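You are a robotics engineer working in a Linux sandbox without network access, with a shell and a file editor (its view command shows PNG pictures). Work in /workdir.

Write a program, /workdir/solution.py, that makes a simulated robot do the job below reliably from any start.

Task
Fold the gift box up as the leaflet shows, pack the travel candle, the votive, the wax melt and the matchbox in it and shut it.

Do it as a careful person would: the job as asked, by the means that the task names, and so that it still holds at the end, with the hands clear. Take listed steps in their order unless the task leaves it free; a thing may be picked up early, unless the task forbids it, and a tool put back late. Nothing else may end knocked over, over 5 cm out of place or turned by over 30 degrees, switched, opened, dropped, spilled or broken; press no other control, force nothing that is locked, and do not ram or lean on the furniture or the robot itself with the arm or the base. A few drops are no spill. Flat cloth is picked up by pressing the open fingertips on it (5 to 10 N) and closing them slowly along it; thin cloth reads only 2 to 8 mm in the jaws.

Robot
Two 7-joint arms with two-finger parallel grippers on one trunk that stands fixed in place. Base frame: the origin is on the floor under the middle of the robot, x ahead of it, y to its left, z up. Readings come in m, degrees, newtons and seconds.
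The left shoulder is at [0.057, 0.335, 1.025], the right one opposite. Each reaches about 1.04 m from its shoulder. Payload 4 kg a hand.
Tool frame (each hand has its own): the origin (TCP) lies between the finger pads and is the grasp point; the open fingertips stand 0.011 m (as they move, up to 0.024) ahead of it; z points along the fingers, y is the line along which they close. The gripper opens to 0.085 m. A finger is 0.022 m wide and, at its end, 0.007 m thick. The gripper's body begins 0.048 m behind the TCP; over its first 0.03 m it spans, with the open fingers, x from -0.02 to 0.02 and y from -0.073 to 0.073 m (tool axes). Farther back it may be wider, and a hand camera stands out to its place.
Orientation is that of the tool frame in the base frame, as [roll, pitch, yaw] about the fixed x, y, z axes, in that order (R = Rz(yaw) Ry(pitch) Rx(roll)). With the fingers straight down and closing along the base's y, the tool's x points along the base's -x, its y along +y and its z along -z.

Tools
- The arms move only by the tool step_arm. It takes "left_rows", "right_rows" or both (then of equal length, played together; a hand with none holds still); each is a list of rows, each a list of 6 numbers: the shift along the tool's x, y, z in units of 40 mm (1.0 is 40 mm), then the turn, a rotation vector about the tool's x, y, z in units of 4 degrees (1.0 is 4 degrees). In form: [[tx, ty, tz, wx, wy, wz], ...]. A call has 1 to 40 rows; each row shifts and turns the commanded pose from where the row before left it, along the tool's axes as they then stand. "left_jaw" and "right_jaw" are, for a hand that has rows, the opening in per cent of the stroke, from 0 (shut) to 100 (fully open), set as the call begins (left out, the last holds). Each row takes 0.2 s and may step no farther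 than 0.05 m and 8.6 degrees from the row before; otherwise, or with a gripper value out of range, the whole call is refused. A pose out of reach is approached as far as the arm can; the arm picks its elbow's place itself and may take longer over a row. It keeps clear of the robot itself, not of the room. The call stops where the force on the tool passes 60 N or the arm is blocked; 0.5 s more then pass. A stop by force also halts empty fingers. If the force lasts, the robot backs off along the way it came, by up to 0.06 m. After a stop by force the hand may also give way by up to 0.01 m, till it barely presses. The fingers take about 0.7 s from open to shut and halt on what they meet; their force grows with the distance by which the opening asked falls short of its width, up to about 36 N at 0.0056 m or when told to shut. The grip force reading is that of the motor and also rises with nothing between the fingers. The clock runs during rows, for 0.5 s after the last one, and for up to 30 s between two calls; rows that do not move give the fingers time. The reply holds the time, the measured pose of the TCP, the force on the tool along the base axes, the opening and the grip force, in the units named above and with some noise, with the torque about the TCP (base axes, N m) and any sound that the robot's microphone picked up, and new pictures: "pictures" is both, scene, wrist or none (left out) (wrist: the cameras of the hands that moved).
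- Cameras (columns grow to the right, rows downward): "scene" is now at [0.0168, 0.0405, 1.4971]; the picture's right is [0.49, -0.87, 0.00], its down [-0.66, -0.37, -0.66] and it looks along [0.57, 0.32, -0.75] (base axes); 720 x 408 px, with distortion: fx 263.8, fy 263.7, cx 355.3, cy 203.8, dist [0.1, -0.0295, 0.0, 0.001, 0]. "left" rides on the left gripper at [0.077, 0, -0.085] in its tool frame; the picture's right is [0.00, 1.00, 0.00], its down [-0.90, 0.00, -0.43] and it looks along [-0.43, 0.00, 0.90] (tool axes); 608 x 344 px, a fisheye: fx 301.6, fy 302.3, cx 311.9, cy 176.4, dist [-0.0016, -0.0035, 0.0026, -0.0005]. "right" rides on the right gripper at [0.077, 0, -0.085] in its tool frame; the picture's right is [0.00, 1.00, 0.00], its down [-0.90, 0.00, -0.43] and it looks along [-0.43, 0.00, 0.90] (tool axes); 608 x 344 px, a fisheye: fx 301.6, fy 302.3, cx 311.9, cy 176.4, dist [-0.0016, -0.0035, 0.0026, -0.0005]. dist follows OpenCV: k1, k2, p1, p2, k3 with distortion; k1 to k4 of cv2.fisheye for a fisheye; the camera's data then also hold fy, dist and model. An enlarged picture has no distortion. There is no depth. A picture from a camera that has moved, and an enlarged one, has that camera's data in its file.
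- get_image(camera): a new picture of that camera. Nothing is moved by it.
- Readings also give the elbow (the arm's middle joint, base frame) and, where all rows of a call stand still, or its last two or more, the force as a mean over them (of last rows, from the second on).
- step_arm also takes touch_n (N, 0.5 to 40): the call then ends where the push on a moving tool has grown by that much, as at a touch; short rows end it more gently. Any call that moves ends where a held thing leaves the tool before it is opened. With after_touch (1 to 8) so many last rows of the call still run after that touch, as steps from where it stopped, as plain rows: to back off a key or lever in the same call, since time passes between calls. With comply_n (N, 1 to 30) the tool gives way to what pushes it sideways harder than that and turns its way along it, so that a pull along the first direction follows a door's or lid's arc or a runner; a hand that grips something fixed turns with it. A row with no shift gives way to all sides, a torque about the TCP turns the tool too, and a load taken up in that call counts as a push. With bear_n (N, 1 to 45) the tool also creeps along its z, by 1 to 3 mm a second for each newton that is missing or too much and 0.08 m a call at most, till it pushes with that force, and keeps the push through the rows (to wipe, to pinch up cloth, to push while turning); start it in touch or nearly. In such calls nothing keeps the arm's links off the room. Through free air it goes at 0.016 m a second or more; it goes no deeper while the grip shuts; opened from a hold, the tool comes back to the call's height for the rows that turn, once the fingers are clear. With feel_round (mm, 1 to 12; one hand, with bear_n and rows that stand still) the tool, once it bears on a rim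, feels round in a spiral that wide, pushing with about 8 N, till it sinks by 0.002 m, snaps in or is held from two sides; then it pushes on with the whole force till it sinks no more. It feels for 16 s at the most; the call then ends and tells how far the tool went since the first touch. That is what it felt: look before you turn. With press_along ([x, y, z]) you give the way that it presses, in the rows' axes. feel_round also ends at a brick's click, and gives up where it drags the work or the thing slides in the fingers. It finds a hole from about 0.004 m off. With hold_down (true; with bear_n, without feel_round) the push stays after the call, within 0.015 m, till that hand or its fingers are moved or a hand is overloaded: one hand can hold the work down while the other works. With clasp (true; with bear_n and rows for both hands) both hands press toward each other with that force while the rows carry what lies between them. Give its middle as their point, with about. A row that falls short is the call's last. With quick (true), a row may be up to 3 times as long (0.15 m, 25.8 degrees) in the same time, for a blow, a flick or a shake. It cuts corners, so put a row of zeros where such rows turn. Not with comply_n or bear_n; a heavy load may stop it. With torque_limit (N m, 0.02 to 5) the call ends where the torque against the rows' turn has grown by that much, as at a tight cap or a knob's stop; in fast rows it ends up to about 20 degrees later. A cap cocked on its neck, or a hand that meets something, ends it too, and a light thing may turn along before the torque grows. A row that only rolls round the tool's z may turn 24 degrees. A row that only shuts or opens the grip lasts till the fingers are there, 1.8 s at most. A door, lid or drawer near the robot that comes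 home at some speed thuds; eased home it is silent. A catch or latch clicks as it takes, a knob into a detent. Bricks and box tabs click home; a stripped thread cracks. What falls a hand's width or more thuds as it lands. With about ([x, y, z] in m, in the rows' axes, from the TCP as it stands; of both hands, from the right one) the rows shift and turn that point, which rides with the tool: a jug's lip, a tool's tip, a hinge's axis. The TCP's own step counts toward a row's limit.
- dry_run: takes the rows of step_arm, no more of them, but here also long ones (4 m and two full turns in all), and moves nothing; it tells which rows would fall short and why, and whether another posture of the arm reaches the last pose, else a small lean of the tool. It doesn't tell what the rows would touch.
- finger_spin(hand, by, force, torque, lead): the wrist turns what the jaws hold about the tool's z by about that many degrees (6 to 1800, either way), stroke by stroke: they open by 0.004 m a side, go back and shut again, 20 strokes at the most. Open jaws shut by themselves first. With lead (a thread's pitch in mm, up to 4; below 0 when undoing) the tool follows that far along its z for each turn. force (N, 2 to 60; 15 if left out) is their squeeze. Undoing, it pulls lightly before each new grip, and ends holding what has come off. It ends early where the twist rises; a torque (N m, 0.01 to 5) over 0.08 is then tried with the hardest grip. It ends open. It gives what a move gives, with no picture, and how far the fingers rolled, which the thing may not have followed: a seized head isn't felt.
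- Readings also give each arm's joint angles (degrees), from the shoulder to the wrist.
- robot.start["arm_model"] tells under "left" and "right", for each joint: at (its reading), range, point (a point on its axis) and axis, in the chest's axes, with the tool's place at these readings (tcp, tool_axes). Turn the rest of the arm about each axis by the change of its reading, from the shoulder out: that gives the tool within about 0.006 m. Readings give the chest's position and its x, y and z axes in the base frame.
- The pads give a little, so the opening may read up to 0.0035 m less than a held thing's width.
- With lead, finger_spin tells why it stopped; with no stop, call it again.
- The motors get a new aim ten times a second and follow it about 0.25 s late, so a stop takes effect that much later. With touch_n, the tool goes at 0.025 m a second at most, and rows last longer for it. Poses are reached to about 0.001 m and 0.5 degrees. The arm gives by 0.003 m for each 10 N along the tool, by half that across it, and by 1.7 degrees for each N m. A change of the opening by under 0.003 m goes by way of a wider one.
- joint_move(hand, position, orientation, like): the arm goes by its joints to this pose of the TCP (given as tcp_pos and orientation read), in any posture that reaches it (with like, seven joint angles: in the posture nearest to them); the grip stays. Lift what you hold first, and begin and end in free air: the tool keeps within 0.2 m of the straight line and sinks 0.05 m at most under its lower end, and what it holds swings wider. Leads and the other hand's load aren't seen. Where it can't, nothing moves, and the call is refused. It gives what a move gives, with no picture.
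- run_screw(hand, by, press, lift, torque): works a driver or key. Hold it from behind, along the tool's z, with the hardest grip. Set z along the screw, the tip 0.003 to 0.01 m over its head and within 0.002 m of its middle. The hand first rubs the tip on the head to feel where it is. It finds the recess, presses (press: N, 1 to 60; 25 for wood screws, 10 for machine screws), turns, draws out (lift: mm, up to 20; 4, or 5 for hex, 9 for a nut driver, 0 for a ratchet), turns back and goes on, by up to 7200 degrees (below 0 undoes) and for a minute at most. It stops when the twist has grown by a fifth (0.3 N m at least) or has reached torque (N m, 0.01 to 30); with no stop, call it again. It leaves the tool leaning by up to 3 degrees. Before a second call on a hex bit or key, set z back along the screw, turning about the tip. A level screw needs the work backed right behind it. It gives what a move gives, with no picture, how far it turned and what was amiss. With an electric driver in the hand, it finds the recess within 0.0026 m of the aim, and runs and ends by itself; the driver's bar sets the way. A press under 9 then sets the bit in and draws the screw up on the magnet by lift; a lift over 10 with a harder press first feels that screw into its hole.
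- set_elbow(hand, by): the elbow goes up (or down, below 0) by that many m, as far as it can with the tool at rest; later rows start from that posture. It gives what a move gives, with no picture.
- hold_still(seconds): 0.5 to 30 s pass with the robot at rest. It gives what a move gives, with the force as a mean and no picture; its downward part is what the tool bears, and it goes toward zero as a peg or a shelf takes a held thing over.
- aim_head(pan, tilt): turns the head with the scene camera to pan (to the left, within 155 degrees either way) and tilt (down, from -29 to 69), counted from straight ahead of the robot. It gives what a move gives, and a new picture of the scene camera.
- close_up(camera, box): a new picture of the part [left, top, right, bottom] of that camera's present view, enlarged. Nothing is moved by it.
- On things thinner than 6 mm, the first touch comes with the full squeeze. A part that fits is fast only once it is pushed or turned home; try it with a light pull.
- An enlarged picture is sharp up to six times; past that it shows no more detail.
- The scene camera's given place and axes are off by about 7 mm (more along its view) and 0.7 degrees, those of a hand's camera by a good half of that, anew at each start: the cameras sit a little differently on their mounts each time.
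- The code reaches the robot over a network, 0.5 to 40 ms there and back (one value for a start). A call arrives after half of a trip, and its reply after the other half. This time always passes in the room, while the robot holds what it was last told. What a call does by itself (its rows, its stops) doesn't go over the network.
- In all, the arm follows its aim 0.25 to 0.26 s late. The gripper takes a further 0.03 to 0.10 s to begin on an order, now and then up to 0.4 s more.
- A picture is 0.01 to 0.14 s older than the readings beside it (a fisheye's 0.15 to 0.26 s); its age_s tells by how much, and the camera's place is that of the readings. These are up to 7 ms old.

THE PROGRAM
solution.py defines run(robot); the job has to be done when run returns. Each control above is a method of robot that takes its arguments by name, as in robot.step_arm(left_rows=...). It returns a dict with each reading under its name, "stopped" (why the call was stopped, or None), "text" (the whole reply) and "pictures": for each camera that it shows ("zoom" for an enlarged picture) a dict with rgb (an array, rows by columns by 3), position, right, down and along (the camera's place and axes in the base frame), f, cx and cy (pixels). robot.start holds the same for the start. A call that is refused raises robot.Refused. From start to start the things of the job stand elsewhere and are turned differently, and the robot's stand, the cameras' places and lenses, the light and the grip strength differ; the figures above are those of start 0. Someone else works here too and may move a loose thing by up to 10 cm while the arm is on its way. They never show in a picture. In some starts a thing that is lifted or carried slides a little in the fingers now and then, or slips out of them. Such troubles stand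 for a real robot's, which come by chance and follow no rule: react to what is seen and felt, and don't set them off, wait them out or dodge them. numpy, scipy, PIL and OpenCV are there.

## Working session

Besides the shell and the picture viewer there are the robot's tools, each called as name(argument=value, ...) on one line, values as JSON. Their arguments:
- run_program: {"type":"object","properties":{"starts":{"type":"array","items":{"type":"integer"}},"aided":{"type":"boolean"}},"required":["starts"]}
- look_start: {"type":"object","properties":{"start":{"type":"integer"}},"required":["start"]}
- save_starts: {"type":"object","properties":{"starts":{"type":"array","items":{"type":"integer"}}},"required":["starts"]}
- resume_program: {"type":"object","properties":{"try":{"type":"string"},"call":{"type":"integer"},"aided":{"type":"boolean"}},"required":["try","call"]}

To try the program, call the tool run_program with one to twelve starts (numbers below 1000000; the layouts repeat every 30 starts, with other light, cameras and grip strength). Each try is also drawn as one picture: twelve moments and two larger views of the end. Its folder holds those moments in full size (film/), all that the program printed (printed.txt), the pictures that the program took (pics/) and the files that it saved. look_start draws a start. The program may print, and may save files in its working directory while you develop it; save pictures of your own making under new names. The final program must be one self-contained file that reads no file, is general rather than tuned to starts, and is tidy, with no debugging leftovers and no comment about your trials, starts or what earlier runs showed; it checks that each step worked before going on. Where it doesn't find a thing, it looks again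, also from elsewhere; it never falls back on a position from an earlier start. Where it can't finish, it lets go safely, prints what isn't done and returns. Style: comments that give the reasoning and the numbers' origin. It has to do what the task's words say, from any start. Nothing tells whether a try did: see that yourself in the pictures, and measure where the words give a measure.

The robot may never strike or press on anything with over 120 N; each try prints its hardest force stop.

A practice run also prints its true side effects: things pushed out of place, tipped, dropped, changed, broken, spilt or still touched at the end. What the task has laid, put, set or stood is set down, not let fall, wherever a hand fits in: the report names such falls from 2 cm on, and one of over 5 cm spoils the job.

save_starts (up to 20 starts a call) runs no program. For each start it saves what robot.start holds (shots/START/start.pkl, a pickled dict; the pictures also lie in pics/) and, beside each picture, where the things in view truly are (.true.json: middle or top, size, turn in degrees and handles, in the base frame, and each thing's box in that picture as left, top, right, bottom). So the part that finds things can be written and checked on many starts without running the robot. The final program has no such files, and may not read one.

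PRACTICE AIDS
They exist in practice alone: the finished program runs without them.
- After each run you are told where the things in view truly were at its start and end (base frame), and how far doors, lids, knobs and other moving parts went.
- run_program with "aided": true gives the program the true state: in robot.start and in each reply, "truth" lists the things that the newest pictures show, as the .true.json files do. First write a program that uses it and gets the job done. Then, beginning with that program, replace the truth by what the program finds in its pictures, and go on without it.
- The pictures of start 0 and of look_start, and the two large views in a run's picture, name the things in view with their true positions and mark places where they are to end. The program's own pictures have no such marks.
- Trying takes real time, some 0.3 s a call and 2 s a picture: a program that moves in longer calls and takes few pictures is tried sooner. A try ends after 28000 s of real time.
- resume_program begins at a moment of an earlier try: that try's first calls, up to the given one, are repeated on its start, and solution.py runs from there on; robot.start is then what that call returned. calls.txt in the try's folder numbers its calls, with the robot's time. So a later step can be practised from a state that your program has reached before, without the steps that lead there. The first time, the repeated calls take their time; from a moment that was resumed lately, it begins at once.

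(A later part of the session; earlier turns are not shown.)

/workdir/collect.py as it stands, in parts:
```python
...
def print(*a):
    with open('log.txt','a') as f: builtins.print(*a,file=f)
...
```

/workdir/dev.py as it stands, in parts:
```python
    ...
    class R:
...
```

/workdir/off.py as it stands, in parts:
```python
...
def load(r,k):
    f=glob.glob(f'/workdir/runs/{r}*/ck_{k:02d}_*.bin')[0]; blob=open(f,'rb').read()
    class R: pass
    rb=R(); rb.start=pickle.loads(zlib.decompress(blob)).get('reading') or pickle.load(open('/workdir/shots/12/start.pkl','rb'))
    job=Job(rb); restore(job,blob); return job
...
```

```bash
cd /workdir && ./L 60 0 v | cut -d' ' -f3- | grep -v "lift_edge:104[0-4]" | sed 's/LS=.*RBE=[0-9/]*$//' | cut -c1-170
```

```text
/workdir/runs/062_start60
STEP 6 fold_next fold the front wall over and lock it
set_elbow right
set_elbow left
set_elbow right
look3 preview 0.89 at [503 175 210] err [1 -0.7] -0.0 
look1 1.00 at [501 178 210] err [-0.1 4] -0.1 
hold 0.7s worker left cam (-90, -180 margin 14 holder [-0.4 27.5 7.6] [12.3 -33.8 150.3] [-0.6 -0.3 19.6]
STOP stopped in row 3 (left hand: the held thing left the tool; the commanded pose is now the measured one
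heard: click, click
set_elbow right
look3 0.86 at [504 174 210] err [-0.2 -2.2] -0.2 front=78/89 top=86/92 inner=92/87 
STEP 7 fold_next raise the back wall
set_elbow left
look3 preview 0.97 at [504 175 210] err [0.8 -1.4] 0.0 front=83/89 top=87/92 inner=92/87 
look1 1.00 at [505 175 210] err [0.7 -2] 0.0 front=83/89 top=87/92 inner=92/87 
hold 0.8s worker right cam 90 margin 16 holder [34.9 -15 4.9] [6.8 18.8 30] [-1 -0.8 23.1]
lift_edge:1064 L[34.1 -13.6 4.7]F[1 -0 28] R[-0.7 261.9 7.9]F[0 0 0] w0,0 base=0 back=0 lid=-0? flap=-0 RW=0? box [0.8 -1.4] 0.0
lift_edge:1065 L[34.1 -13.6 4.7]F[2 0 29] R[-0.9 261.5 -0.4]F[1 1 -0] w0,0 base=0 back=0? lid=0 flap=-0 RW=0? box [0.8 -1.4] 0.0
lift_edge:1066 L[34.1 -13.6 4.7]F[1 -0 29] R[-1.3 258.2 -0.3]F[1 2 3] w0,0 base=0 back=0? lid=0 flap=-0 RW=0? box [0.8 -1.4] 0.0
lift_edge:1067 L[34 -13.7 4.7]F[2 -0 29] R[-1 254.7 -0.4]F[-0 4 3] w0,0 base=0 back=0? lid=0 flap=-0 RW=0? box [0.8 -1.4] 0.0
lift_edge:1073 L[34.1 -13.9 4.7]F[2 -1 27] R[-0.1 205.1 111.3]F[-1 4 3] w0,0 base=0 back=5 lid=0? flap=2 RW=0? box [0.8 -1.4] 0.0
work:1346 L[34.4 -13 4.7]F[2 1 28] R[-0.9 264.9 43.1]F[-0 0 0] w0,0 base=0 back=0 lid=0? flap=1 RW=0? box [0.3 -2.3] 0.0
work:1348 L[34.3 -13 4.7]F[1 -1 29] R[-0.8 112 6.9]F[1 -0 -0] w0,0 base=0 back=6 lid=73 flap=1? LW=0 RW=0? box [0.3 -2.3] 0.0
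work:1349 L[34.2 -13.2 4.7]F[1 -1 29] R[-1.3 110.9 7.5]F[1 6 1] w0,0 base=0 back=7 lid=73 flap=1? LW=0 RW=0? box [0.3 -2.3] 0.0
work:1351 L[34.2 -13.4 4.7]F[1 -1 29] R[-1.6 97.5 26.9]F[1 4 3] w0,0 base=0 back=46 lid=56 flap=1? LW=0? RW=0? box [0.3 -2.3] 0.0
work:1352 L[34.1 -13.5 4.7]F[2 -1 28] R[-0.3 128 18.2]F[0 -0 -0] w0,0 base=0 back=29 lid=40 flap=1? LW=0? RW=0 box [0.3 -2.3] 0.0
work:1354 L[34 -13.4 4.7]F[1 -0 28] R[-0.8 78.5 22.7]F[-1 3 -3] w0,0 base=0 back=81 lid=40 flap=1? LW=0? RW=0? box [0.3 -2.3] 0.0
work:1355 L[34.1 -13.4 4.7]F[1 -1 29] R[0.3 74.4 23.7]F[2 7 -1] w0,0 base=0 back=91 lid=28 flap=1? LW=0? RW=0? box [-0.2 -3.1] 1.0
work:1356 L[34.1 -13.4 4.7]F[1 -1 29] R[4.3 192.6 103.4]F[-0 0 1] w0,0 base=0 back=43 lid=28? flap=1 LW=0? RW=0? box [-0.2 -3.1] 1.0
look3 0.92 at [504 177 210] err [0.2 -1] 0.7 front=84/89 top=87/92 inner=92/87 back=44 lid=33 
STEP 8 fold_next lay the lid back
set_elbow right
set_elbow left
set_elbow right
look3 preview 0.97 at [504 178 210] err [1.1 -0.4] 0.9 front=89 top=87/92 inner=92/87 back=44 lid=33 
look1 1.00 at [502 180 210] err [0.2 1.8] 0.5 front=90 top=87/92 inner=92/87 back=43 lid=34 
hold 0.8s worker left cam -90 margin 16 holder [15.4 -7.4 8.6] [-35.6 -6.2 210] [-0.1 0.1 19.5]
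work:1376 L[1.1 119.9 34.4]F[-0 -1 0] R[14.2 -7.3 8.4]F[-0 0 28] w0,0 base=0 back=12 lid=20 flap=1? LW=0 RW=0 box [1.1 -0.4] 0.9
work:1377 L[1.1 120.3 6.1]F[-0 1 2] R[14.2 -7.3 8.4]F[0 -0 28] w0,0 base=0 back=0 lid=6 flap=1? LW=0 RW=0 box [1.1 -0.4] 0.9
press:776 L[2.1 119.7 2.3]F[-0 1 9] R[14.2 -7.3 8.4]F[-0 -0 27] w0,0 base=0 back=0 lid=-0 flap=1? LW=0? RW=0 box [1.1 -0.4] 0.9
work:1379 L[2.6 126.6 71.6]F[-0 -1 -1] R[14.2 -7.3 8.4]F[0 -0 26] w0,0 base=0 back=10 lid=12 flap=1 LW=0? RW=0? box [1.1 -0.4] 0.9
look3 0.99 at [500 175 211] err [1.3 0.2] 0.3 front=92/89 top=87/92 inner=92/87 back=8/11 lid=17/14 
STEP 9 fold_next fold up the flap
set_elbow right
look3 preview 0.93 at [501 174 211] err [1.7 -1.5] 0.5 front=91 top=87/92 inner=92/87 back=9 lid=16 
look1 0.32 at [508 166 209] err [3.9 -6.4] 1.5 base=0/-18 front=89 top=87/92 inner=92/87 back=9 lid=16/8 
hold 1.3s worker right cam 90.0 margin 16 holder [-18.7 149.7 7.1] [11.8 33.8 120.4] [0.7 -0.1 20.1]
lift_edge:1064 L[-19.4 147 6.9]F[-1 1 28] R[-0.2 258.6 6.1]F[1 0 -1] w0,0 base=-18 back=11 lid=8 flap=1 LW=0 RW=0 box [2 3] 0.5
lift_edge:1065 L[-19.4 147 6.9]F[-1 2 28] R[0.8 257.5 -0.4]F[-0 -0 0] w0,0 base=-18 back=11 lid=8 flap=1 LW=0 RW=0 box [2 3] 0.5
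lift_edge:1066 L[-19.4 147 6.9]F[-1 1 28] R[-0.1 254.4 -0.1]F[1 1 2] w0,0 base=-18 back=11 lid=8 flap=1 LW=0 RW=0 box [2 3] 0.5
lift_edge:1067 L[-18.9 147.2 6.9]F[-1 0 28] R[1.2 251.8 -0]F[0 12 2] w0,0 base=-18 back=11 lid=8 flap=1 LW=0 RW=0 box [1.5 2.1] 0.5
lift_edge:1073 L[-18.9 147.3 6.7]F[-1 -4 29] R[-0.8 227.7 18.6]F[-0 3 0] w0,0 base=-18 back=11 lid=8 flap=87 LW=0 RW=0 box [-0.9 0] -0.5
work:1163 L[-18.9 147.3 6.7]F[-0 -3 29] R[-1.4 251.2 5.3]F[-0 -0 -1] w0,0 base=-18 back=11 lid=8 flap=42 LW=0 RW=0 box [-0.9 0] -0.5
work:1167 L[-19 147.3 6.7]F[-1 -2 28] R[-2.1 197.4 11.8]F[-1 0 2] w0,0 base=-18 back=11 lid=8 flap=159 LW=0 RW=0 box [-0.9 0] -0.5
press:776 L[-19 147.3 6.7]F[-1 -3 29] R[-1.2 196.2 5.7]F[-1 -0 11] w0,0 base=-18 back=11 lid=8 flap=172 LW=0 RW=0 box [-0.9 0] -0.5
work:1169 L[-18.9 147.3 6.7]F[-0 -4 29] R[3.6 258 55.6]F[-0 1 -0] w0,0 base=-18 back=11 lid=8 flap=93 LW=0 RW=0 box [-0.9 0] -0.5
look3 0.85 at [501 179 209] err [1.8 1.2] 1.0 front=92/89 top=87/92 inner=92/87 back=11 lid=12 flap=93 
STEP 10 fold_next fold up the right wing
set_elbow left
set_elbow left
set_elbow right
look3 preview 0.91 at [500 176 210] err [-0.3 -0.8] -0.1 front=89 top=87/92 inner=92/87 back=11 lid=12 flap=93 
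look1 0.43 at [519 177 199] err [17.6 -5.6] 11.1 base=0/-23 front=89 top=87/92 inner=92/87 back=7/11 lid=9 flap=93 
hold 1.1s worker left cam 0.0 margin 16 holder [-36.5 148 8.4] [23.2 -27.6 -29.8] [0.8 0.5 19.3]
lift_edge:1064 L[118.9 132.5 7.1]F[-0 0 -0] R[-23.6 161.3 8.3]F[-3 0 28] w0,0 base=-23 back=11 lid=12 flap=93 LW=0 RW=0 box [17.6 -5.6] 11.1
lift_edge:1065 L[120.2 131.4 -0.1]F[-1 0 -0] R[-23.6 161.3 8.3]F[-1 0 28] w0,0 base=-23 back=11 lid=12 flap=93 LW=0 RW=0 box [17.6 -5.6] 11.1
lift_edge:1066 L[115.4 133.3 -0.3]F[0 -0 3] R[-23.6 161.3 8.3]F[-1 -0 27] w0,0 base=-23 back=11 lid=12 flap=93 LW=0 RW=0 box [17.6 -5.6] 11.1
lift_edge:1067 L[105.2 135.1 -0.1]F[10 -3 5] R[-23.6 161.3 8.4]F[-2 0 27] w0,0 base=-23 back=11 lid=12 flap=93 LW=0 RW=0 box [17.6 -5.6] 11.1
lift_edge:1073 L[92.8 136 22.8]F[15 -9 14] R[-23.5 160.8 8.2]F[-4 -0 26] w0,0 base=-23 back=11 lid=12 flap=93 LW=0 RW=58 box [16.7 -5.3] 11.1
work:1163 L[108.1 133.5 5.4]F[-1 0 0] R[-23.6 160.9 8.2]F[-2 1 27] w0,0 base=-23 back=11 lid=12 flap=93 LW=0 RW=21 box [16.7 -5.3] 11.1
work:1167 L[52.4 145.4 12.4]F[1 1 3] R[-23.6 160.9 8.2]F[-3 0 27] w0,0 base=-23 back=11 lid=12 flap=93 LW=0 RW=158 box [16.7 -5.3] 11.1
press:776 L[50.8 144.3 5.4]F[-0 1 11] R[-23.5 160.9 8.2]F[-3 0 27] w0,0 base=-23 back=11 lid=12 flap=93 LW=0 RW=172 box [16.7 -5.3] 11.1
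work:1169 L[112.9 129.8 57.6]F[-0 -0 0] R[-23.5 160.9 8.2]F[-4 0 28] w0,0 base=-23 back=11 lid=12 flap=93 LW=0 RW=93 box [16.7 -5.3] 11.1
look3 0.94 at [499 181 210] err [-0.1 -1.4] -0.1 front=86/89 top=87/92 inner=92/87 back=11 lid=12 flap=92 
STEP 11 fold_next fold up the left wing
set_elbow left
look3 preview 0.92 at [498 183 210] err [0.6 0.6] 0.1 front=89 top=87/92 inner=92/87 back=10 lid=13 flap=93 
look1 0.32 at [494 177 216] err [-6.7 -3.2] -6.4 base=0/-23 front=89 top=87/92 inner=92/87 back=7/11 lid=10 flap=93 
hold 1.0s worker left cam 180.0 margin 16 holder [24.4 159.8 8.4] [12.3 -33.9 -90.2] [1.2 0.6 20.5]
lift_edge:1064 L[-110.7 148.3 5.6]F[0 0 0] R[24.1 161.4 8.3]F[-1 -0 29] w0,0 base=-23 back=11 lid=12 flap=92 LW=0 RW=93 box [0.5 -1.6] 0.1
lift_edge:1065 L[-109.2 148.4 -0.1]F[-0 0 -0] R[24.1 161.4 8.3]F[-2 -1 28] w0,0 base=-23 back=11 lid=12 flap=92 LW=0 RW=93 box [0.5 -1.6] 0.1
lift_edge:1066 L[-104.7 147.5 -0.3]F[-2 -0 1] R[24.1 161.4 8.3]F[-2 -0 28] w0,0 base=-23 back=11 lid=12 flap=92 LW=0 RW=93 box [0.5 -1.6] 0.1
lift_edge:1067 L[-103.8 148.2 0.8]F[-13 2 0] R[24.6 161.8 8]F[1 -0 29] w0,0 base=-23 back=11 lid=12 flap=92 LW=2 RW=93 box [4.4 -2.7] 1.1
lift_edge:1073 L[-85.8 150.3 20.8]F[-5 -1 2] R[22.7 162.4 8.1]F[3 0 30] w0,0 base=-23 back=11 lid=12 flap=92 LW=78 RW=93 box [7.5 -3.4] 1.1
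work:1163 L[-107.7 155 4.6]F[-0 0 -0] R[22.7 162.4 8.1]F[3 0 30] w0,0 base=-23 back=11 lid=12 flap=92 LW=37 RW=93 box [7.5 -3.4] 1.1
work:1167 L[-51.9 150.1 12]F[-1 -0 2] R[22.7 162.4 8.1]F[4 -0 30] w0,0 base=-23 back=11 lid=12 flap=92 LW=159 RW=93 box [7.5 -3.4] 1.1
press:776 L[-49.9 150.2 5.7]F[0 1 11] R[22.7 162.4 8.1]F[3 0 29] w0,0 base=-23 back=11 lid=12 flap=92 LW=172 RW=93 box [7.5 -3.4] 1.1
work:1169 L[-110.6 146.9 57]F[1 -0 -0] R[22.7 162.4 8.1]F[4 -1 29] w0,0 base=-23 back=11 lid=12 flap=92 LW=92 RW=93 box [7.5 -3.4] 1.1
look3 0.92 at [488 187 212] err [1.6 -0.3] 0.1 front=88 top=87/92 inner=92/87 back=9 lid=14 flap=93 
STEP 12 fold_next stand the lid up again
look3 preview 0.82 at [485 187 212] err [-0.5 1.3] -0.3 front=89 top=87/92 inner=92/87 back=9 lid=14 flap=93 
look1 0.85 at [486 187 212] err [0.2 1.2] -0.2 front=89 top=87/92 inner=92/87 back=10 lid=14 flap=92 
hold 0.6s worker right cam 90 margin 16 holder [-18.6 -13.6 7.4] [8.6 26.6 61.9] [1.9 -1.2 21.9]
work:1348 L[-17.9 -15.1 7.3]F[-1 3 27] R[-0.3 112.3 8]F[-1 1 3] w0,0 base=0 back=11 lid=53 flap=91? LW=92 RW=93 box [-0.5 1.3] -0.3
work:1349 L[-17.9 -15.4 7.3]F[-1 2 26] R[-0.1 111.4 7.1]F[1 6 3] w0,0 base=0 back=10 lid=54 flap=91? LW=92 RW=93 box [-0.5 1.3] -0.3
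work:1351 L[-17.3 -15 7]F[-1 1 27] R[0.3 99.3 25.8]F[-1 4 2] w0,0 base=0 back=50 lid=13 flap=91? LW=92? RW=93 box [-1.1 0.5] -0.3
work:1352 L[-17.3 -15 7]F[-0 1 26] R[0.4 128.3 18.9]F[0 0 -1] w0,0 base=0 back=33 lid=20 flap=94 LW=92 RW=93 box [-1.1 0.5] -0.3
work:1354 L[-17.4 -14.5 7]F[-1 1 28] R[-1.1 81.6 23.6]F[-3 6 2] w0,0 base=0 back=77 lid=-14 flap=94? LW=92 RW=93? box [-0.8 -0.9] -0.3
work:1355 L[-17.3 -14.6 7]F[-1 -1 27] R[-1 74.1 24]F[-1 7 3] w0,0 base=0 back=91 lid=-28 flap=94? LW=92 RW=93? box [-0.8 -0.9] -0.3
work:1356 L[-17.2 -14.7 7]F[-0 -1 28] R[2.2 191.6 103.2]F[-0 -1 0] w0,0 base=0 back=91? lid=2 flap=93 LW=92? RW=93? box [-0.8 -0.9] -0.3
look3 0.90 at [483 186 213] err [-1.9 -0.7] -0.5 front=91 top=87/92 inner=92/87 back=40/91 flap=94 
STEP 13 pack_next pack the matchbox
pick matchbox left ([840.4, -41.2, 739.9], [-0.4, -1.8], [-18.8, 37.6, 116.6] 36.0
set_down matchbox [725 65 739.9] high 0.0
pick matchbox left ([726.7, 65.1, 739.9], [1.3, -2.1], [0 , 0 , 116.6] 36.3
set_elbow left
look2 0.96 at [481 187 212] err [0.4 0.1] -0.5 front=87 top=87/92 inner=92/87 back=39 flap=93 
set_down matchbox [525.7 179.9 742.9] high 32.90379233682245
look2 0.96 at [482 187 211] err [1.2 -0.7] -0.3 front=86/89 top=87/92 inner=92/87 back=39 flap=93 
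set_down matchbox [526.7 179.4 742.9] high 32.70411991999879
look2 0.96 at [483 187 211] err [1.4 -1.1] -0.1 front=86/89 top=87/92 inner=92/87 back=39 flap=93 
set_down matchbox [527.1 179.2 742.9] high 32.70411991999879
FAILED Failed('the matchbox does not go into the box' pack:1755 < pack_next:1992 < attempt:2047 < run:2167
```

```bash
cd /workdir && grep -n "work:13[45][0-9]" runs/062_start60/log.txt | tail -7 | cut -c1-60; ls runs/062_start60/pics | tail -n 32 | grep png | tr '\n' ' '; cat mont.py
```

```text
94:[384 580s] work:1348 L[-17.9 -15.1   7.3]F[-1.  3. 27.] R
95:[386 582s] work:1349 L[-17.9 -15.4   7.3]F[-1.  2. 26.] R
96:[388 585s] work:1351 L[-17.3 -15.    7. ]F[-1.  1. 27.] R
97:[390 587s] work:1352 L[-17.3 -15.    7. ]F[-0.  1. 26.] R
98:[392 590s] work:1354 L[-17.4 -14.5   7. ]F[-1.  1. 28.] R
99:[394 592s] work:1355 L[-17.3 -14.6   7. ]F[-1. -1. 27.] R
100:[396 596s] work:1356 L[-17.2 -14.7   7. ]F[-0. -1. 28.] 
436_zoom.png 438_zoom.png 440_zoom.png 442_zoom.png 445_left.png 446_right.png 447_zoom.png 450_left.png 453_left.png 466_left.png 474_left.png 475_zoom.png 481_left.png 482_zoom.png 489_left.png 490_zoom.png import sys,glob,os
from PIL import Image, ImageDraw
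# usage: mont.py run pattern cols width [first last]
run=max(glob.glob('/workdir/runs/*'),key=os.path.getmtime) if sys.argv[1]=='l' else sorted(glob.glob('/workdir/runs/*_start'+sys.argv[1]))[-1]
pats=sys.argv[2].split(','); cols=int(sys.argv[3]); w=int(sys.argv[4])
fs=sorted(f for p in pats for f in glob.glob(run+'/pics/*'+p+'.png') if not os.path.basename(f).startswith('000'))
if len(sys.argv)>5:
    fs=[f for f in fs if int(sys.argv[5])<=int(os.path.basename(f).split('_')[0])<=int(sys.argv[6])]
h=int(w*0.57); W=Image.new('RGB',(w*cols,h*((len(fs)+cols-1)//cols)))
for i,f in enumerate(fs):
    m=Image.open(f).convert('RGB'); m.thumbnail((w,h),Image.LANCZOS) if m.width>w else None
    if m.width<w*0.9 and m.height<h*0.9: k=min(w/m.width,h/m.height); m=m.resize((int(m.width*k),int(m.height*k)),Image.LANCZOS)
    ImageDraw.Draw(m).text((4,4),os.path.basename(f)[:-4],fill='yellow'); W.paste(m,(w*(i%cols),h*(i//cols)))
W.save('/workdir/pics/m.png'); print(run,len(fs))
```

```bash
cd /workdir && python3 mont.py 60 zoom 3 600 380 399
```

```text
/workdir/runs/062_start60 6
```

View /workdir/pics/m.png

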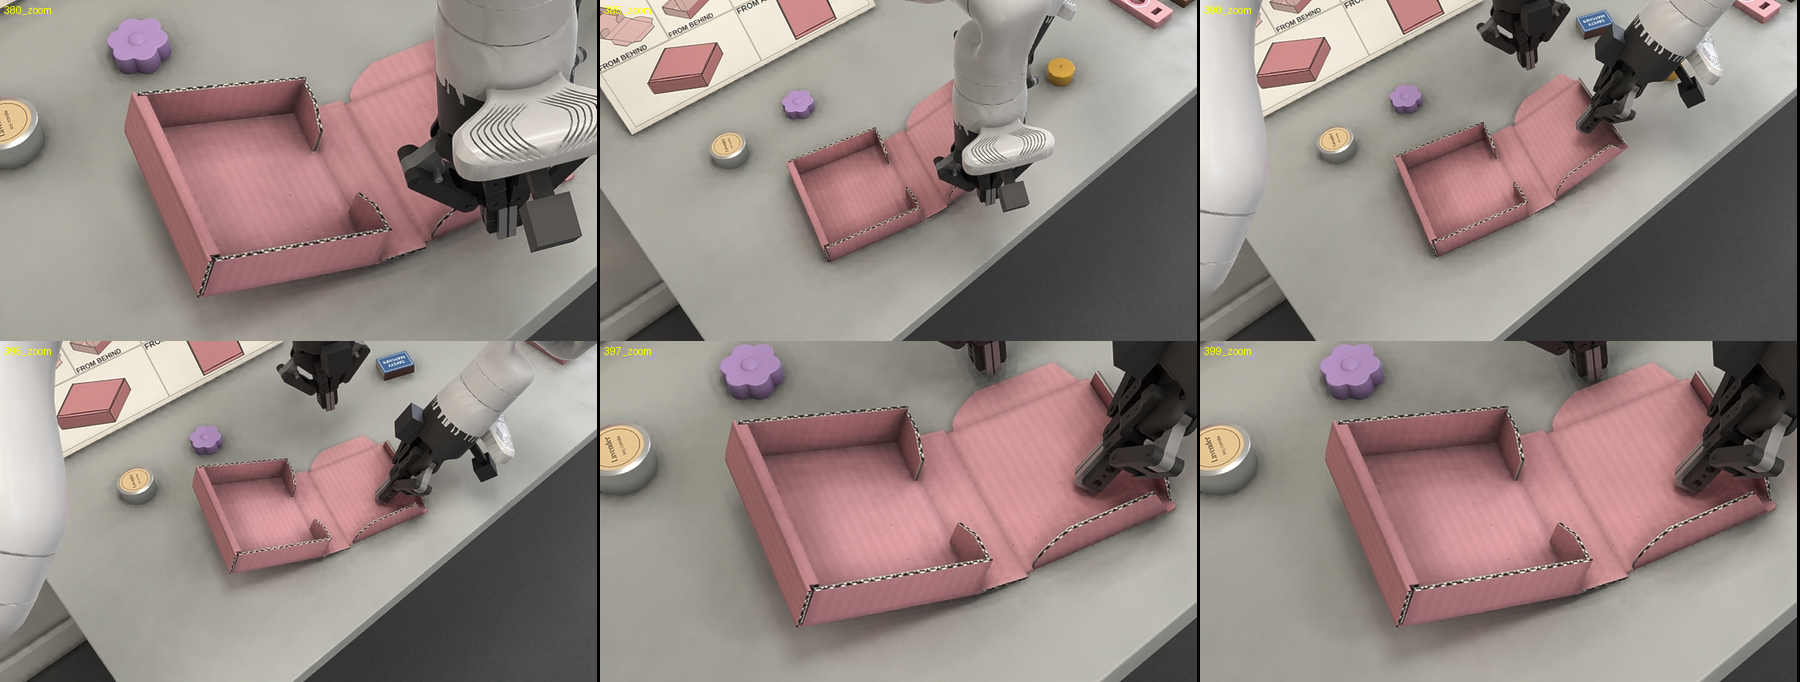

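```bash
cd /workdir && python3 mont.py 60 zoom 3 600 428 447
```

```text
/workdir/runs/062_start60 8
```

View /workdir/pics/m.png

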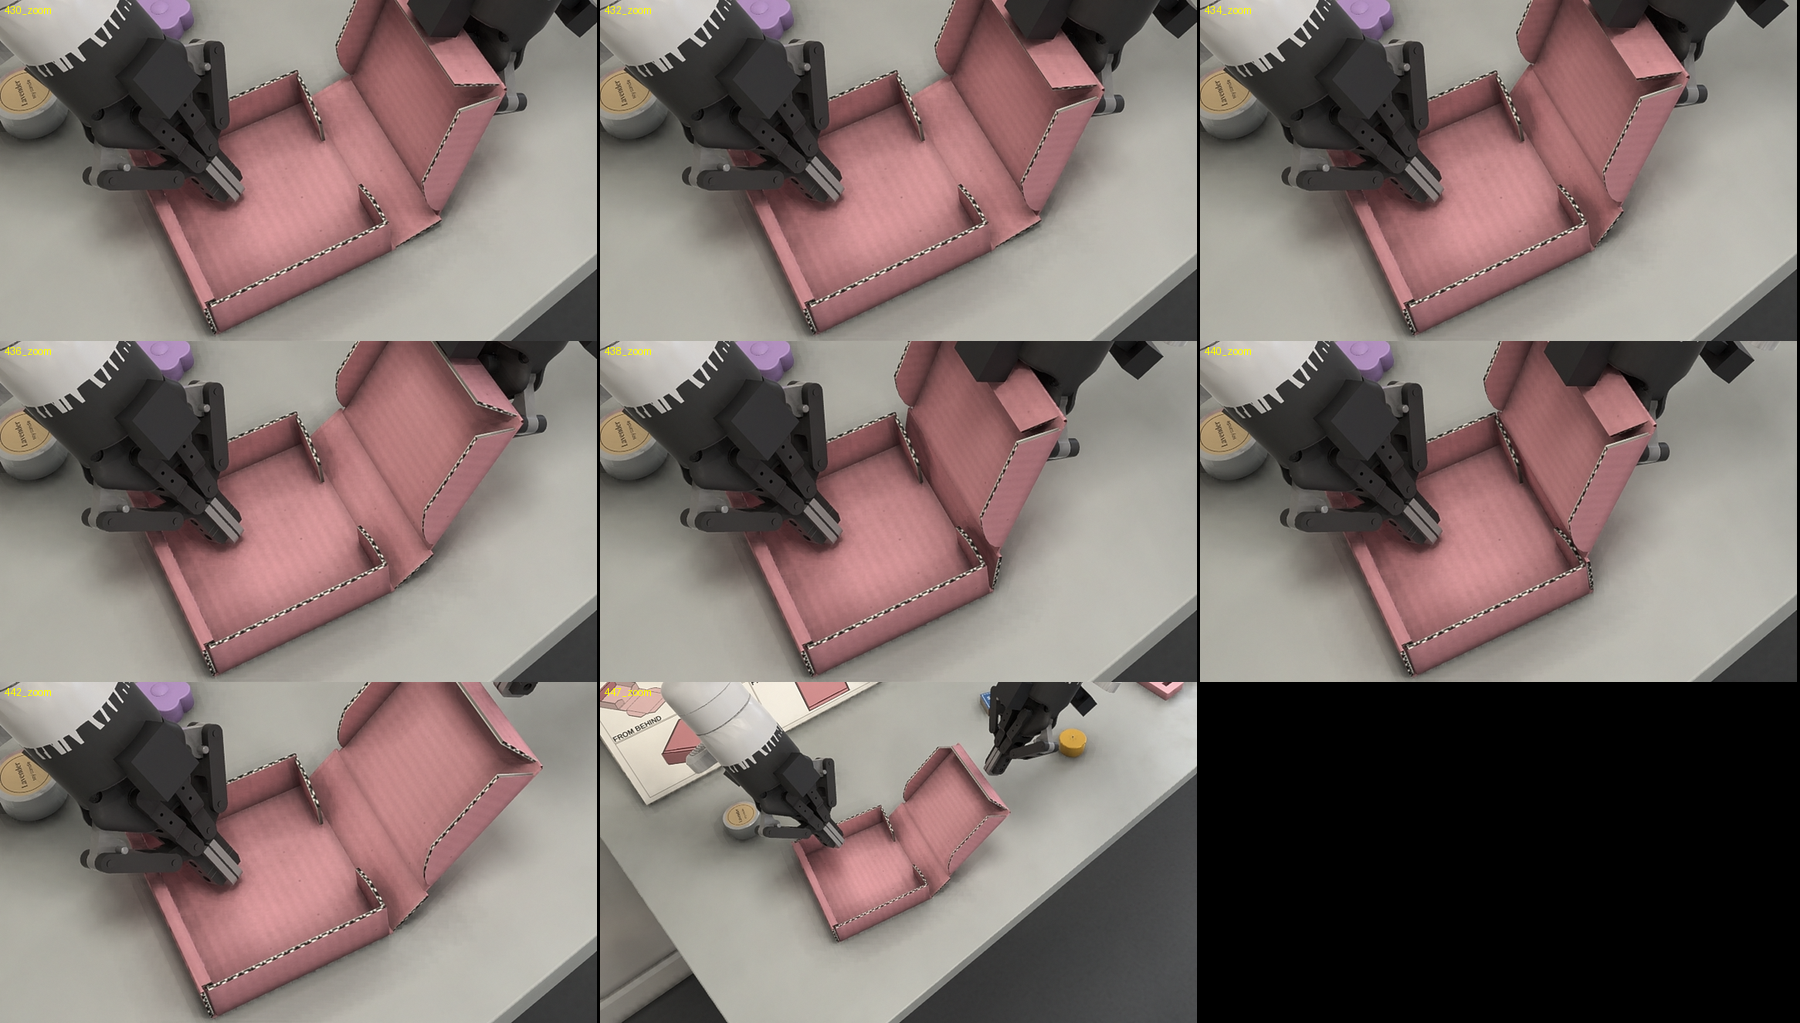

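```bash
cd /workdir && sed -n '/^THINGS/,/^class TableMap/p' src/40_* | head -120; grep -n "^class\|^def" src/40_*; python3 - <<'EOF'
import json,glob
for s in (0,1,3,12,20,28):
    for f in glob.glob(f'/workdir/shots/{s}/pics/*scene.true.json'):
        t=json.load(open(f)); tt=t['things'] if isinstance(t,dict) and 'things' in t else t
        print(s,[(x['name'],x.get('size')) for x in tt if x['name'] in('matchbox','votive','wax melt','travel candle','gift box inside')])
EOF
```

```text
THINGS = {"travel candle": (26, 48, 48, 1130, 26), "matchbox": (17, 36, 53, 1850, 17),
          "votive": (28, 41, 41, 1320, 14), "wax melt": (18, 44, 46, 1400, 9)}


class Thing:
    """A thing to pack: the middle of its foot, and the azimuth of its length."""

    def __init__(self, name, foot, heading=0.0):
        self.name, self.foot, self.heading = name, foot, heading
        self.height, self.width, self.length = THINGS[name][:3]
        self.round = name != "matchbox"
        self.radius = (self.length if self.round else np.hypot(self.width, self.length)) / 2

    def middle(self):
        return self.foot + UP * self.height / 2

    def points(self, heights=(0.4, 1)):
        corners = vec((1, 1, 0), (1, -1, 0), (-1, -1, 0), (-1, 1, 0)) * (self.length, self.width, 0) / 2
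        rim = toward(np.arange(0, 360, 22.5)) * self.radius if self.round else np.vstack([corners, along_outline(corners, 9)])
        rim = np.vstack([rim, rim * 0.5])
        return np.vstack([placed((*self.foot, self.heading), rim + UP * self.height * h) for h in heights])


def find_thing(view, name, ground, near, within, spacing=1.5):
    """The thing whose foot is about as high as near and within that far of it; None if it isn't seen."""
    height, width, _, area, level = THINGS[name]
    grid = plane_grid(near + UP * level, within + 45, spacing)
    labels, size = view.sample(view.labels, grid), round(8 / spacing) | 1
    # Where the votive's yellow blurs into the grey table, it has the candle's colour.
    near_votive = depth_in(closed(labels != LABEL["votive"], size)) < 4 / spacing
    labels[near_votive & (labels == LABEL["travel candle"])] = LABEL["votive"]
    own = ndimage.binary_fill_holes(closed(labels == LABEL[name], size))  # over the lettering
    patches, count = ndimage.label(~closed(~own, size))
    found = []
    for number, box in enumerate(ndimage.find_objects(patches), 1):
        cells = grid[box][patches[box] == number]
        middle = cells.mean(0)
        ray = view.eye() - middle
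        sides = width * 2 * (height - level) * np.hypot(*ray[:2]) / ray[2]
        misfit = abs(np.log(len(cells) * spacing ** 2 / (area + sides)))
        if misfit > 0.4 or np.linalg.norm(middle[:2] - near[:2]) > within:
            continue
        spreads, directions = np.linalg.eigh(np.cov(cells[:, :2].T))
        ring = middle + toward(np.arange(0, 360, 15)) * 55
        # Bare table round it tells it from the pieces of the other kit, some of which have its colour.
        if spreads[1] > 5 * spreads[0] or ground.at(ground.open_ground, ring).mean() < 0.35:
            continue
        (x, y), (a, b), angle = cv2.minAreaRect(cells[:, :2].astype(np.float32))
        heading = angle + 90 * (b > a)
        if name == "matchbox":
            middle = vec(x, y, middle[2])
        found.append((misfit + np.linalg.norm(middle - near) / 1500, Thing(name, middle - UP * level, heading)))
    return min(found, key=lambda pair: pair[0])[1] if found else None


21:def card_rim(maps, eye):
29:def closed(mask, size=5):
33:def depth_in(mask):
37:class View:
133:def agreement(card, views):
142:def scanned(card, views, name, values, reluctance=0.5):
148:def fitted(card, views, spread, errors=None, prior=None):
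185:def plane_grid(centre, half, spacing):
191:def find_blank(view, table, doubt):
210:class TableMap:
267:class Thing:
286:def find_thing(view, name, ground, near, within, spacing=1.5):
0 [('travel candle', [0.048, 0.048, 0.026]), ('gift box inside', [0.116, 0.091]), ('votive', [0.041, 0.041, 0.028]), ('wax melt', [0.046, 0.042, 0.018]), ('matchbox', [0.053, 0.036, 0.017])]
1 [('travel candle', [0.048, 0.048, 0.026]), ('gift box inside', [0.116, 0.091]), ('votive', [0.041, 0.041, 0.028]), ('wax melt', [0.046, 0.042, 0.018]), ('matchbox', [0.053, 0.036, 0.017])]
3 [('travel candle', [0.048, 0.048, 0.026]), ('gift box inside', [0.116, 0.091]), ('votive', [0.041, 0.041, 0.028]), ('wax melt', [0.046, 0.042, 0.018]), ('matchbox', [0.053, 0.036, 0.017])]
12 [('travel candle', [0.048, 0.048, 0.026]), ('gift box inside', [0.116, 0.091]), ('votive', [0.041, 0.041, 0.028]), ('wax melt', [0.046, 0.042, 0.018]), ('matchbox', [0.053, 0.036, 0.017])]
20 [('travel candle', [0.048, 0.048, 0.026]), ('gift box inside', [0.116, 0.091]), ('votive', [0.041, 0.041, 0.028]), ('wax melt', [0.046, 0.042, 0.018]), ('matchbox', [0.053, 0.036, 0.017])]
28 [('travel candle', [0.048, 0.048, 0.026]), ('gift box inside', [0.116, 0.091]), ('votive', [0.041, 0.041, 0.028]), ('wax melt', [0.046, 0.042, 0.018]), ('matchbox', [0.053, 0.036, 0.017])]
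```

```bash
cd /workdir && cat > t14.py <<'EOF'
import numpy as np, itertools
from scipy.optimize import minimize
from multiprocessing import Pool
N=['matchbox','candle','votive','melt']; R=[0,24,20.5,23]; W=[36,48,41,44]
def rectpts(c,a,hx,hy):
    u=np.array([np.cos(a),np.sin(a)]); v=np.array([-u[1],u[0]])
    s=np.linspace(-1,1,7); P=[(hx*i,hy*j) for i in s for j in (-1,1)]+[(hx*j,hy*i) for i in s for j in (-1,1)]
    return c+np.array(P)@np.array([u,v])
def sdrect(p,c,a,hx,hy):
    u=np.array([np.cos(a),np.sin(a)]); v=np.array([-u[1],u[0]])
    q=np.abs((p-c)@np.array([u,v]).T)-(hx,hy); return np.linalg.norm(np.maximum(q,0),axis=1)+np.minimum(q.max(1),0)
circ=np.c_[np.cos(np.linspace(0,6.283,33)),np.sin(np.linspace(0,6.283,33))]
def gaps(x,order):
    x=x.reshape(4,3); g=[]; hard=[]
    def sd(j,p): return sdrect(p,x[j,:2],x[j,2]/57.3,18,26.5) if j==0 else np.linalg.norm(p-x[j,:2],axis=1)-R[j]
    for k,i in enumerate(order):
        c,a=x[i,:2],x[i,2]/57.3; u=np.array([np.cos(a),np.sin(a)])
        body=rectpts(c,a,18,26.5) if i==0 else c+R[i]*circ
        fing=np.vstack([rectpts(c+s*u*(W[i]/2+6.3),a,6.3,11) for s in(-1,1)])
        for p,bonus in ((body,0),(fing,1)):
            g+=[(70-np.abs(p[:,0])).min()+bonus,(p[:,1]+55.8).min()+bonus,(64-p[:,1]).min()+bonus]+[sdrect(p,np.array([s*50,62]),0,23,5.5).min()+bonus for s in(-1,1)]
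            g+=[sd(j,p).min()+bonus for j in order[:k]]
        g+=[(63.5-np.abs(body[:,0])).min()+1,(body[:,1]+50).min()+1]
    return np.array(g)
def go(args):
    seed,lim=args; r=np.random.default_rng(seed); order=list(r.permutation(4))
    x0=np.c_[r.permutation(np.array([(-30,-22),(30,-22),(-30,28),(30,28)]))+r.normal(0,6,(4,2)),r.uniform(-lim,lim,4)].ravel()
    res=minimize(lambda z:-z[-1],np.r_[x0,0],constraints=dict(type='ineq',fun=lambda z:gaps(z[:-1],order)-z[-1]),bounds=[(-60,60),(-50,50),(-lim,lim)]*4+[(-50,20)],method='SLSQP',options=dict(maxiter=60))
    return gaps(res.x[:-1],order).min(),[(N[i],res.x[:-1].reshape(4,3)[i].round().tolist()) for i in order]
for lim in (0.01,45,90):
    with Pool(2) as p: out=p.map(go,[(s,lim) for s in range(40)])
    for o in sorted(out,key=lambda o:-o[0])[:3]: print(lim,round(o[0],1),o[1])
EOF
time OMP_NUM_THREADS=1 python3 t14.py
```

```text
0.01 4.6 [('votive', [29.0, -26.0, 0.0]), ('matchbox', [32.0, 25.0, -0.0]), ('candle', [-26.0, 28.0, -0.0]), ('melt', [-32.0, -23.0, -0.0])]
0.01 4.6 [('votive', [33.0, -26.0, -0.0]), ('melt', [-32.0, 29.0, 0.0]), ('candle', [-28.0, -22.0, 0.0]), ('matchbox', [30.0, 25.0, -0.0])]
0.01 4.6 [('votive', [-33.0, 31.0, 0.0]), ('melt', [32.0, -23.0, -0.0]), ('candle', [27.0, 28.0, 0.0]), ('matchbox', [-30.0, -20.0, -0.0])]
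45 4.6 [('candle', [-24.0, 28.0, -10.0]), ('matchbox', [35.0, 25.0, -5.0]), ('votive', [25.0, -26.0, 16.0]), ('melt', [-32.0, -23.0, -37.0])]
45 4.6 [('candle', [-25.0, -22.0, -26.0]), ('votive', [27.0, 31.0, -22.0]), ('melt', [-32.0, 29.0, 0.0]), ('matchbox', [36.0, -20.0, 0.0])]
45 4.6 [('votive', [31.0, -26.0, 24.0]), ('melt', [-26.0, 29.0, 30.0]), ('candle', [-30.0, -22.0, -0.0]), ('matchbox', [34.0, 25.0, -0.0])]
90 4.5 [('candle', [-27.0, -22.0, -33.0]), ('votive', [33.0, 31.0, -37.0]), ('melt', [-30.0, 29.0, 12.0]), ('matchbox', [31.0, -20.0, 0.0])]
90 4.0 [('votive', [33.0, -27.0, 31.0]), ('melt', [-35.0, 27.0, 47.0]), ('candle', [-29.0, -23.0, 13.0]), ('matchbox', [20.0, 24.0, -39.0])]
90 3.9 [('candle', [12.0, 33.0, -4.0]), ('votive', [-35.0, 23.0, -43.0]), ('matchbox', [34.0, -22.0, -90.0]), ('melt', [-31.0, -24.0, -31.0])]
real	0m34.235s
user	1m3.828s
sys	0m0.167s
```

```bash
cd /workdir && sed -i 's/order=list(r.permutation(4))/order=[1,2,3,0]/; s/for lim in (0.01,45,90)/for lim in (0.01,30)/; s/\[:3\]: print/[:6]: print/' t14.py && OMP_NUM_THREADS=1 python3 t14.py
```

```text
0.01 4.6 [('candle', [-27.0, 28.0, 0.0]), ('votive', [29.0, -26.0, -0.0]), ('melt', [-31.0, -23.0, -0.0]), ('matchbox', [32.0, 25.0, -0.0])]
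0.01 4.6 [('candle', [26.0, -22.0, -0.0]), ('votive', [-30.0, 31.0, -0.0]), ('melt', [31.0, 29.0, -0.0]), ('matchbox', [-33.0, -20.0, 0.0])]
0.01 4.6 [('candle', [25.0, 28.0, 0.0]), ('votive', [-30.0, -26.0, -0.0]), ('melt', [30.0, -23.0, -0.0]), ('matchbox', [-33.0, 25.0, 0.0])]
0.01 4.6 [('candle', [-29.0, 28.0, -0.0]), ('votive', [33.0, 31.0, 0.0]), ('melt', [-21.0, -23.0, 0.0]), ('matchbox', [36.0, -20.0, 0.0])]
0.01 4.6 [('candle', [-28.0, -22.0, -0.0]), ('votive', [33.0, -26.0, -0.0]), ('melt', [-32.0, 29.0, 0.0]), ('matchbox', [36.0, 25.0, -0.0])]
0.01 4.6 [('candle', [-22.0, -22.0, 0.0]), ('votive', [33.0, 31.0, 0.0]), ('melt', [-32.0, 29.0, 0.0]), ('matchbox', [36.0, -20.0, -0.0])]
30 4.6 [('candle', [-27.0, 28.0, 1.0]), ('votive', [27.0, -26.0, -4.0]), ('melt', [-32.0, -23.0, -0.0]), ('matchbox', [34.0, 25.0, -5.0])]
30 4.6 [('candle', [-25.0, 28.0, 19.0]), ('votive', [27.0, -26.0, -26.0]), ('melt', [-32.0, -23.0, -0.0]), ('matchbox', [34.0, 25.0, -5.0])]
30 4.6 [('candle', [-29.0, 28.0, 30.0]), ('votive', [32.0, 31.0, -6.0]), ('melt', [-26.0, -23.0, -30.0]), ('matchbox', [35.0, -20.0, -0.0])]
30 4.6 [('candle', [-29.0, 28.0, 28.0]), ('votive', [32.0, 31.0, -4.0]), ('melt', [-25.0, -23.0, 17.0]), ('matchbox', [35.0, -20.0, -0.0])]
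30 4.6 [('candle', [-27.0, -22.0, 11.0]), ('votive', [29.0, 31.0, 14.0]), ('melt', [-31.0, 29.0, 30.0]), ('matchbox', [32.0, -20.0, -0.0])]
30 4.6 [('candle', [-29.0, -22.0, -25.0]), ('votive', [32.0, -26.0, 27.0]), ('melt', [-24.0, 29.0, 9.0]), ('matchbox', [35.0, 25.0, -0.0])]
```

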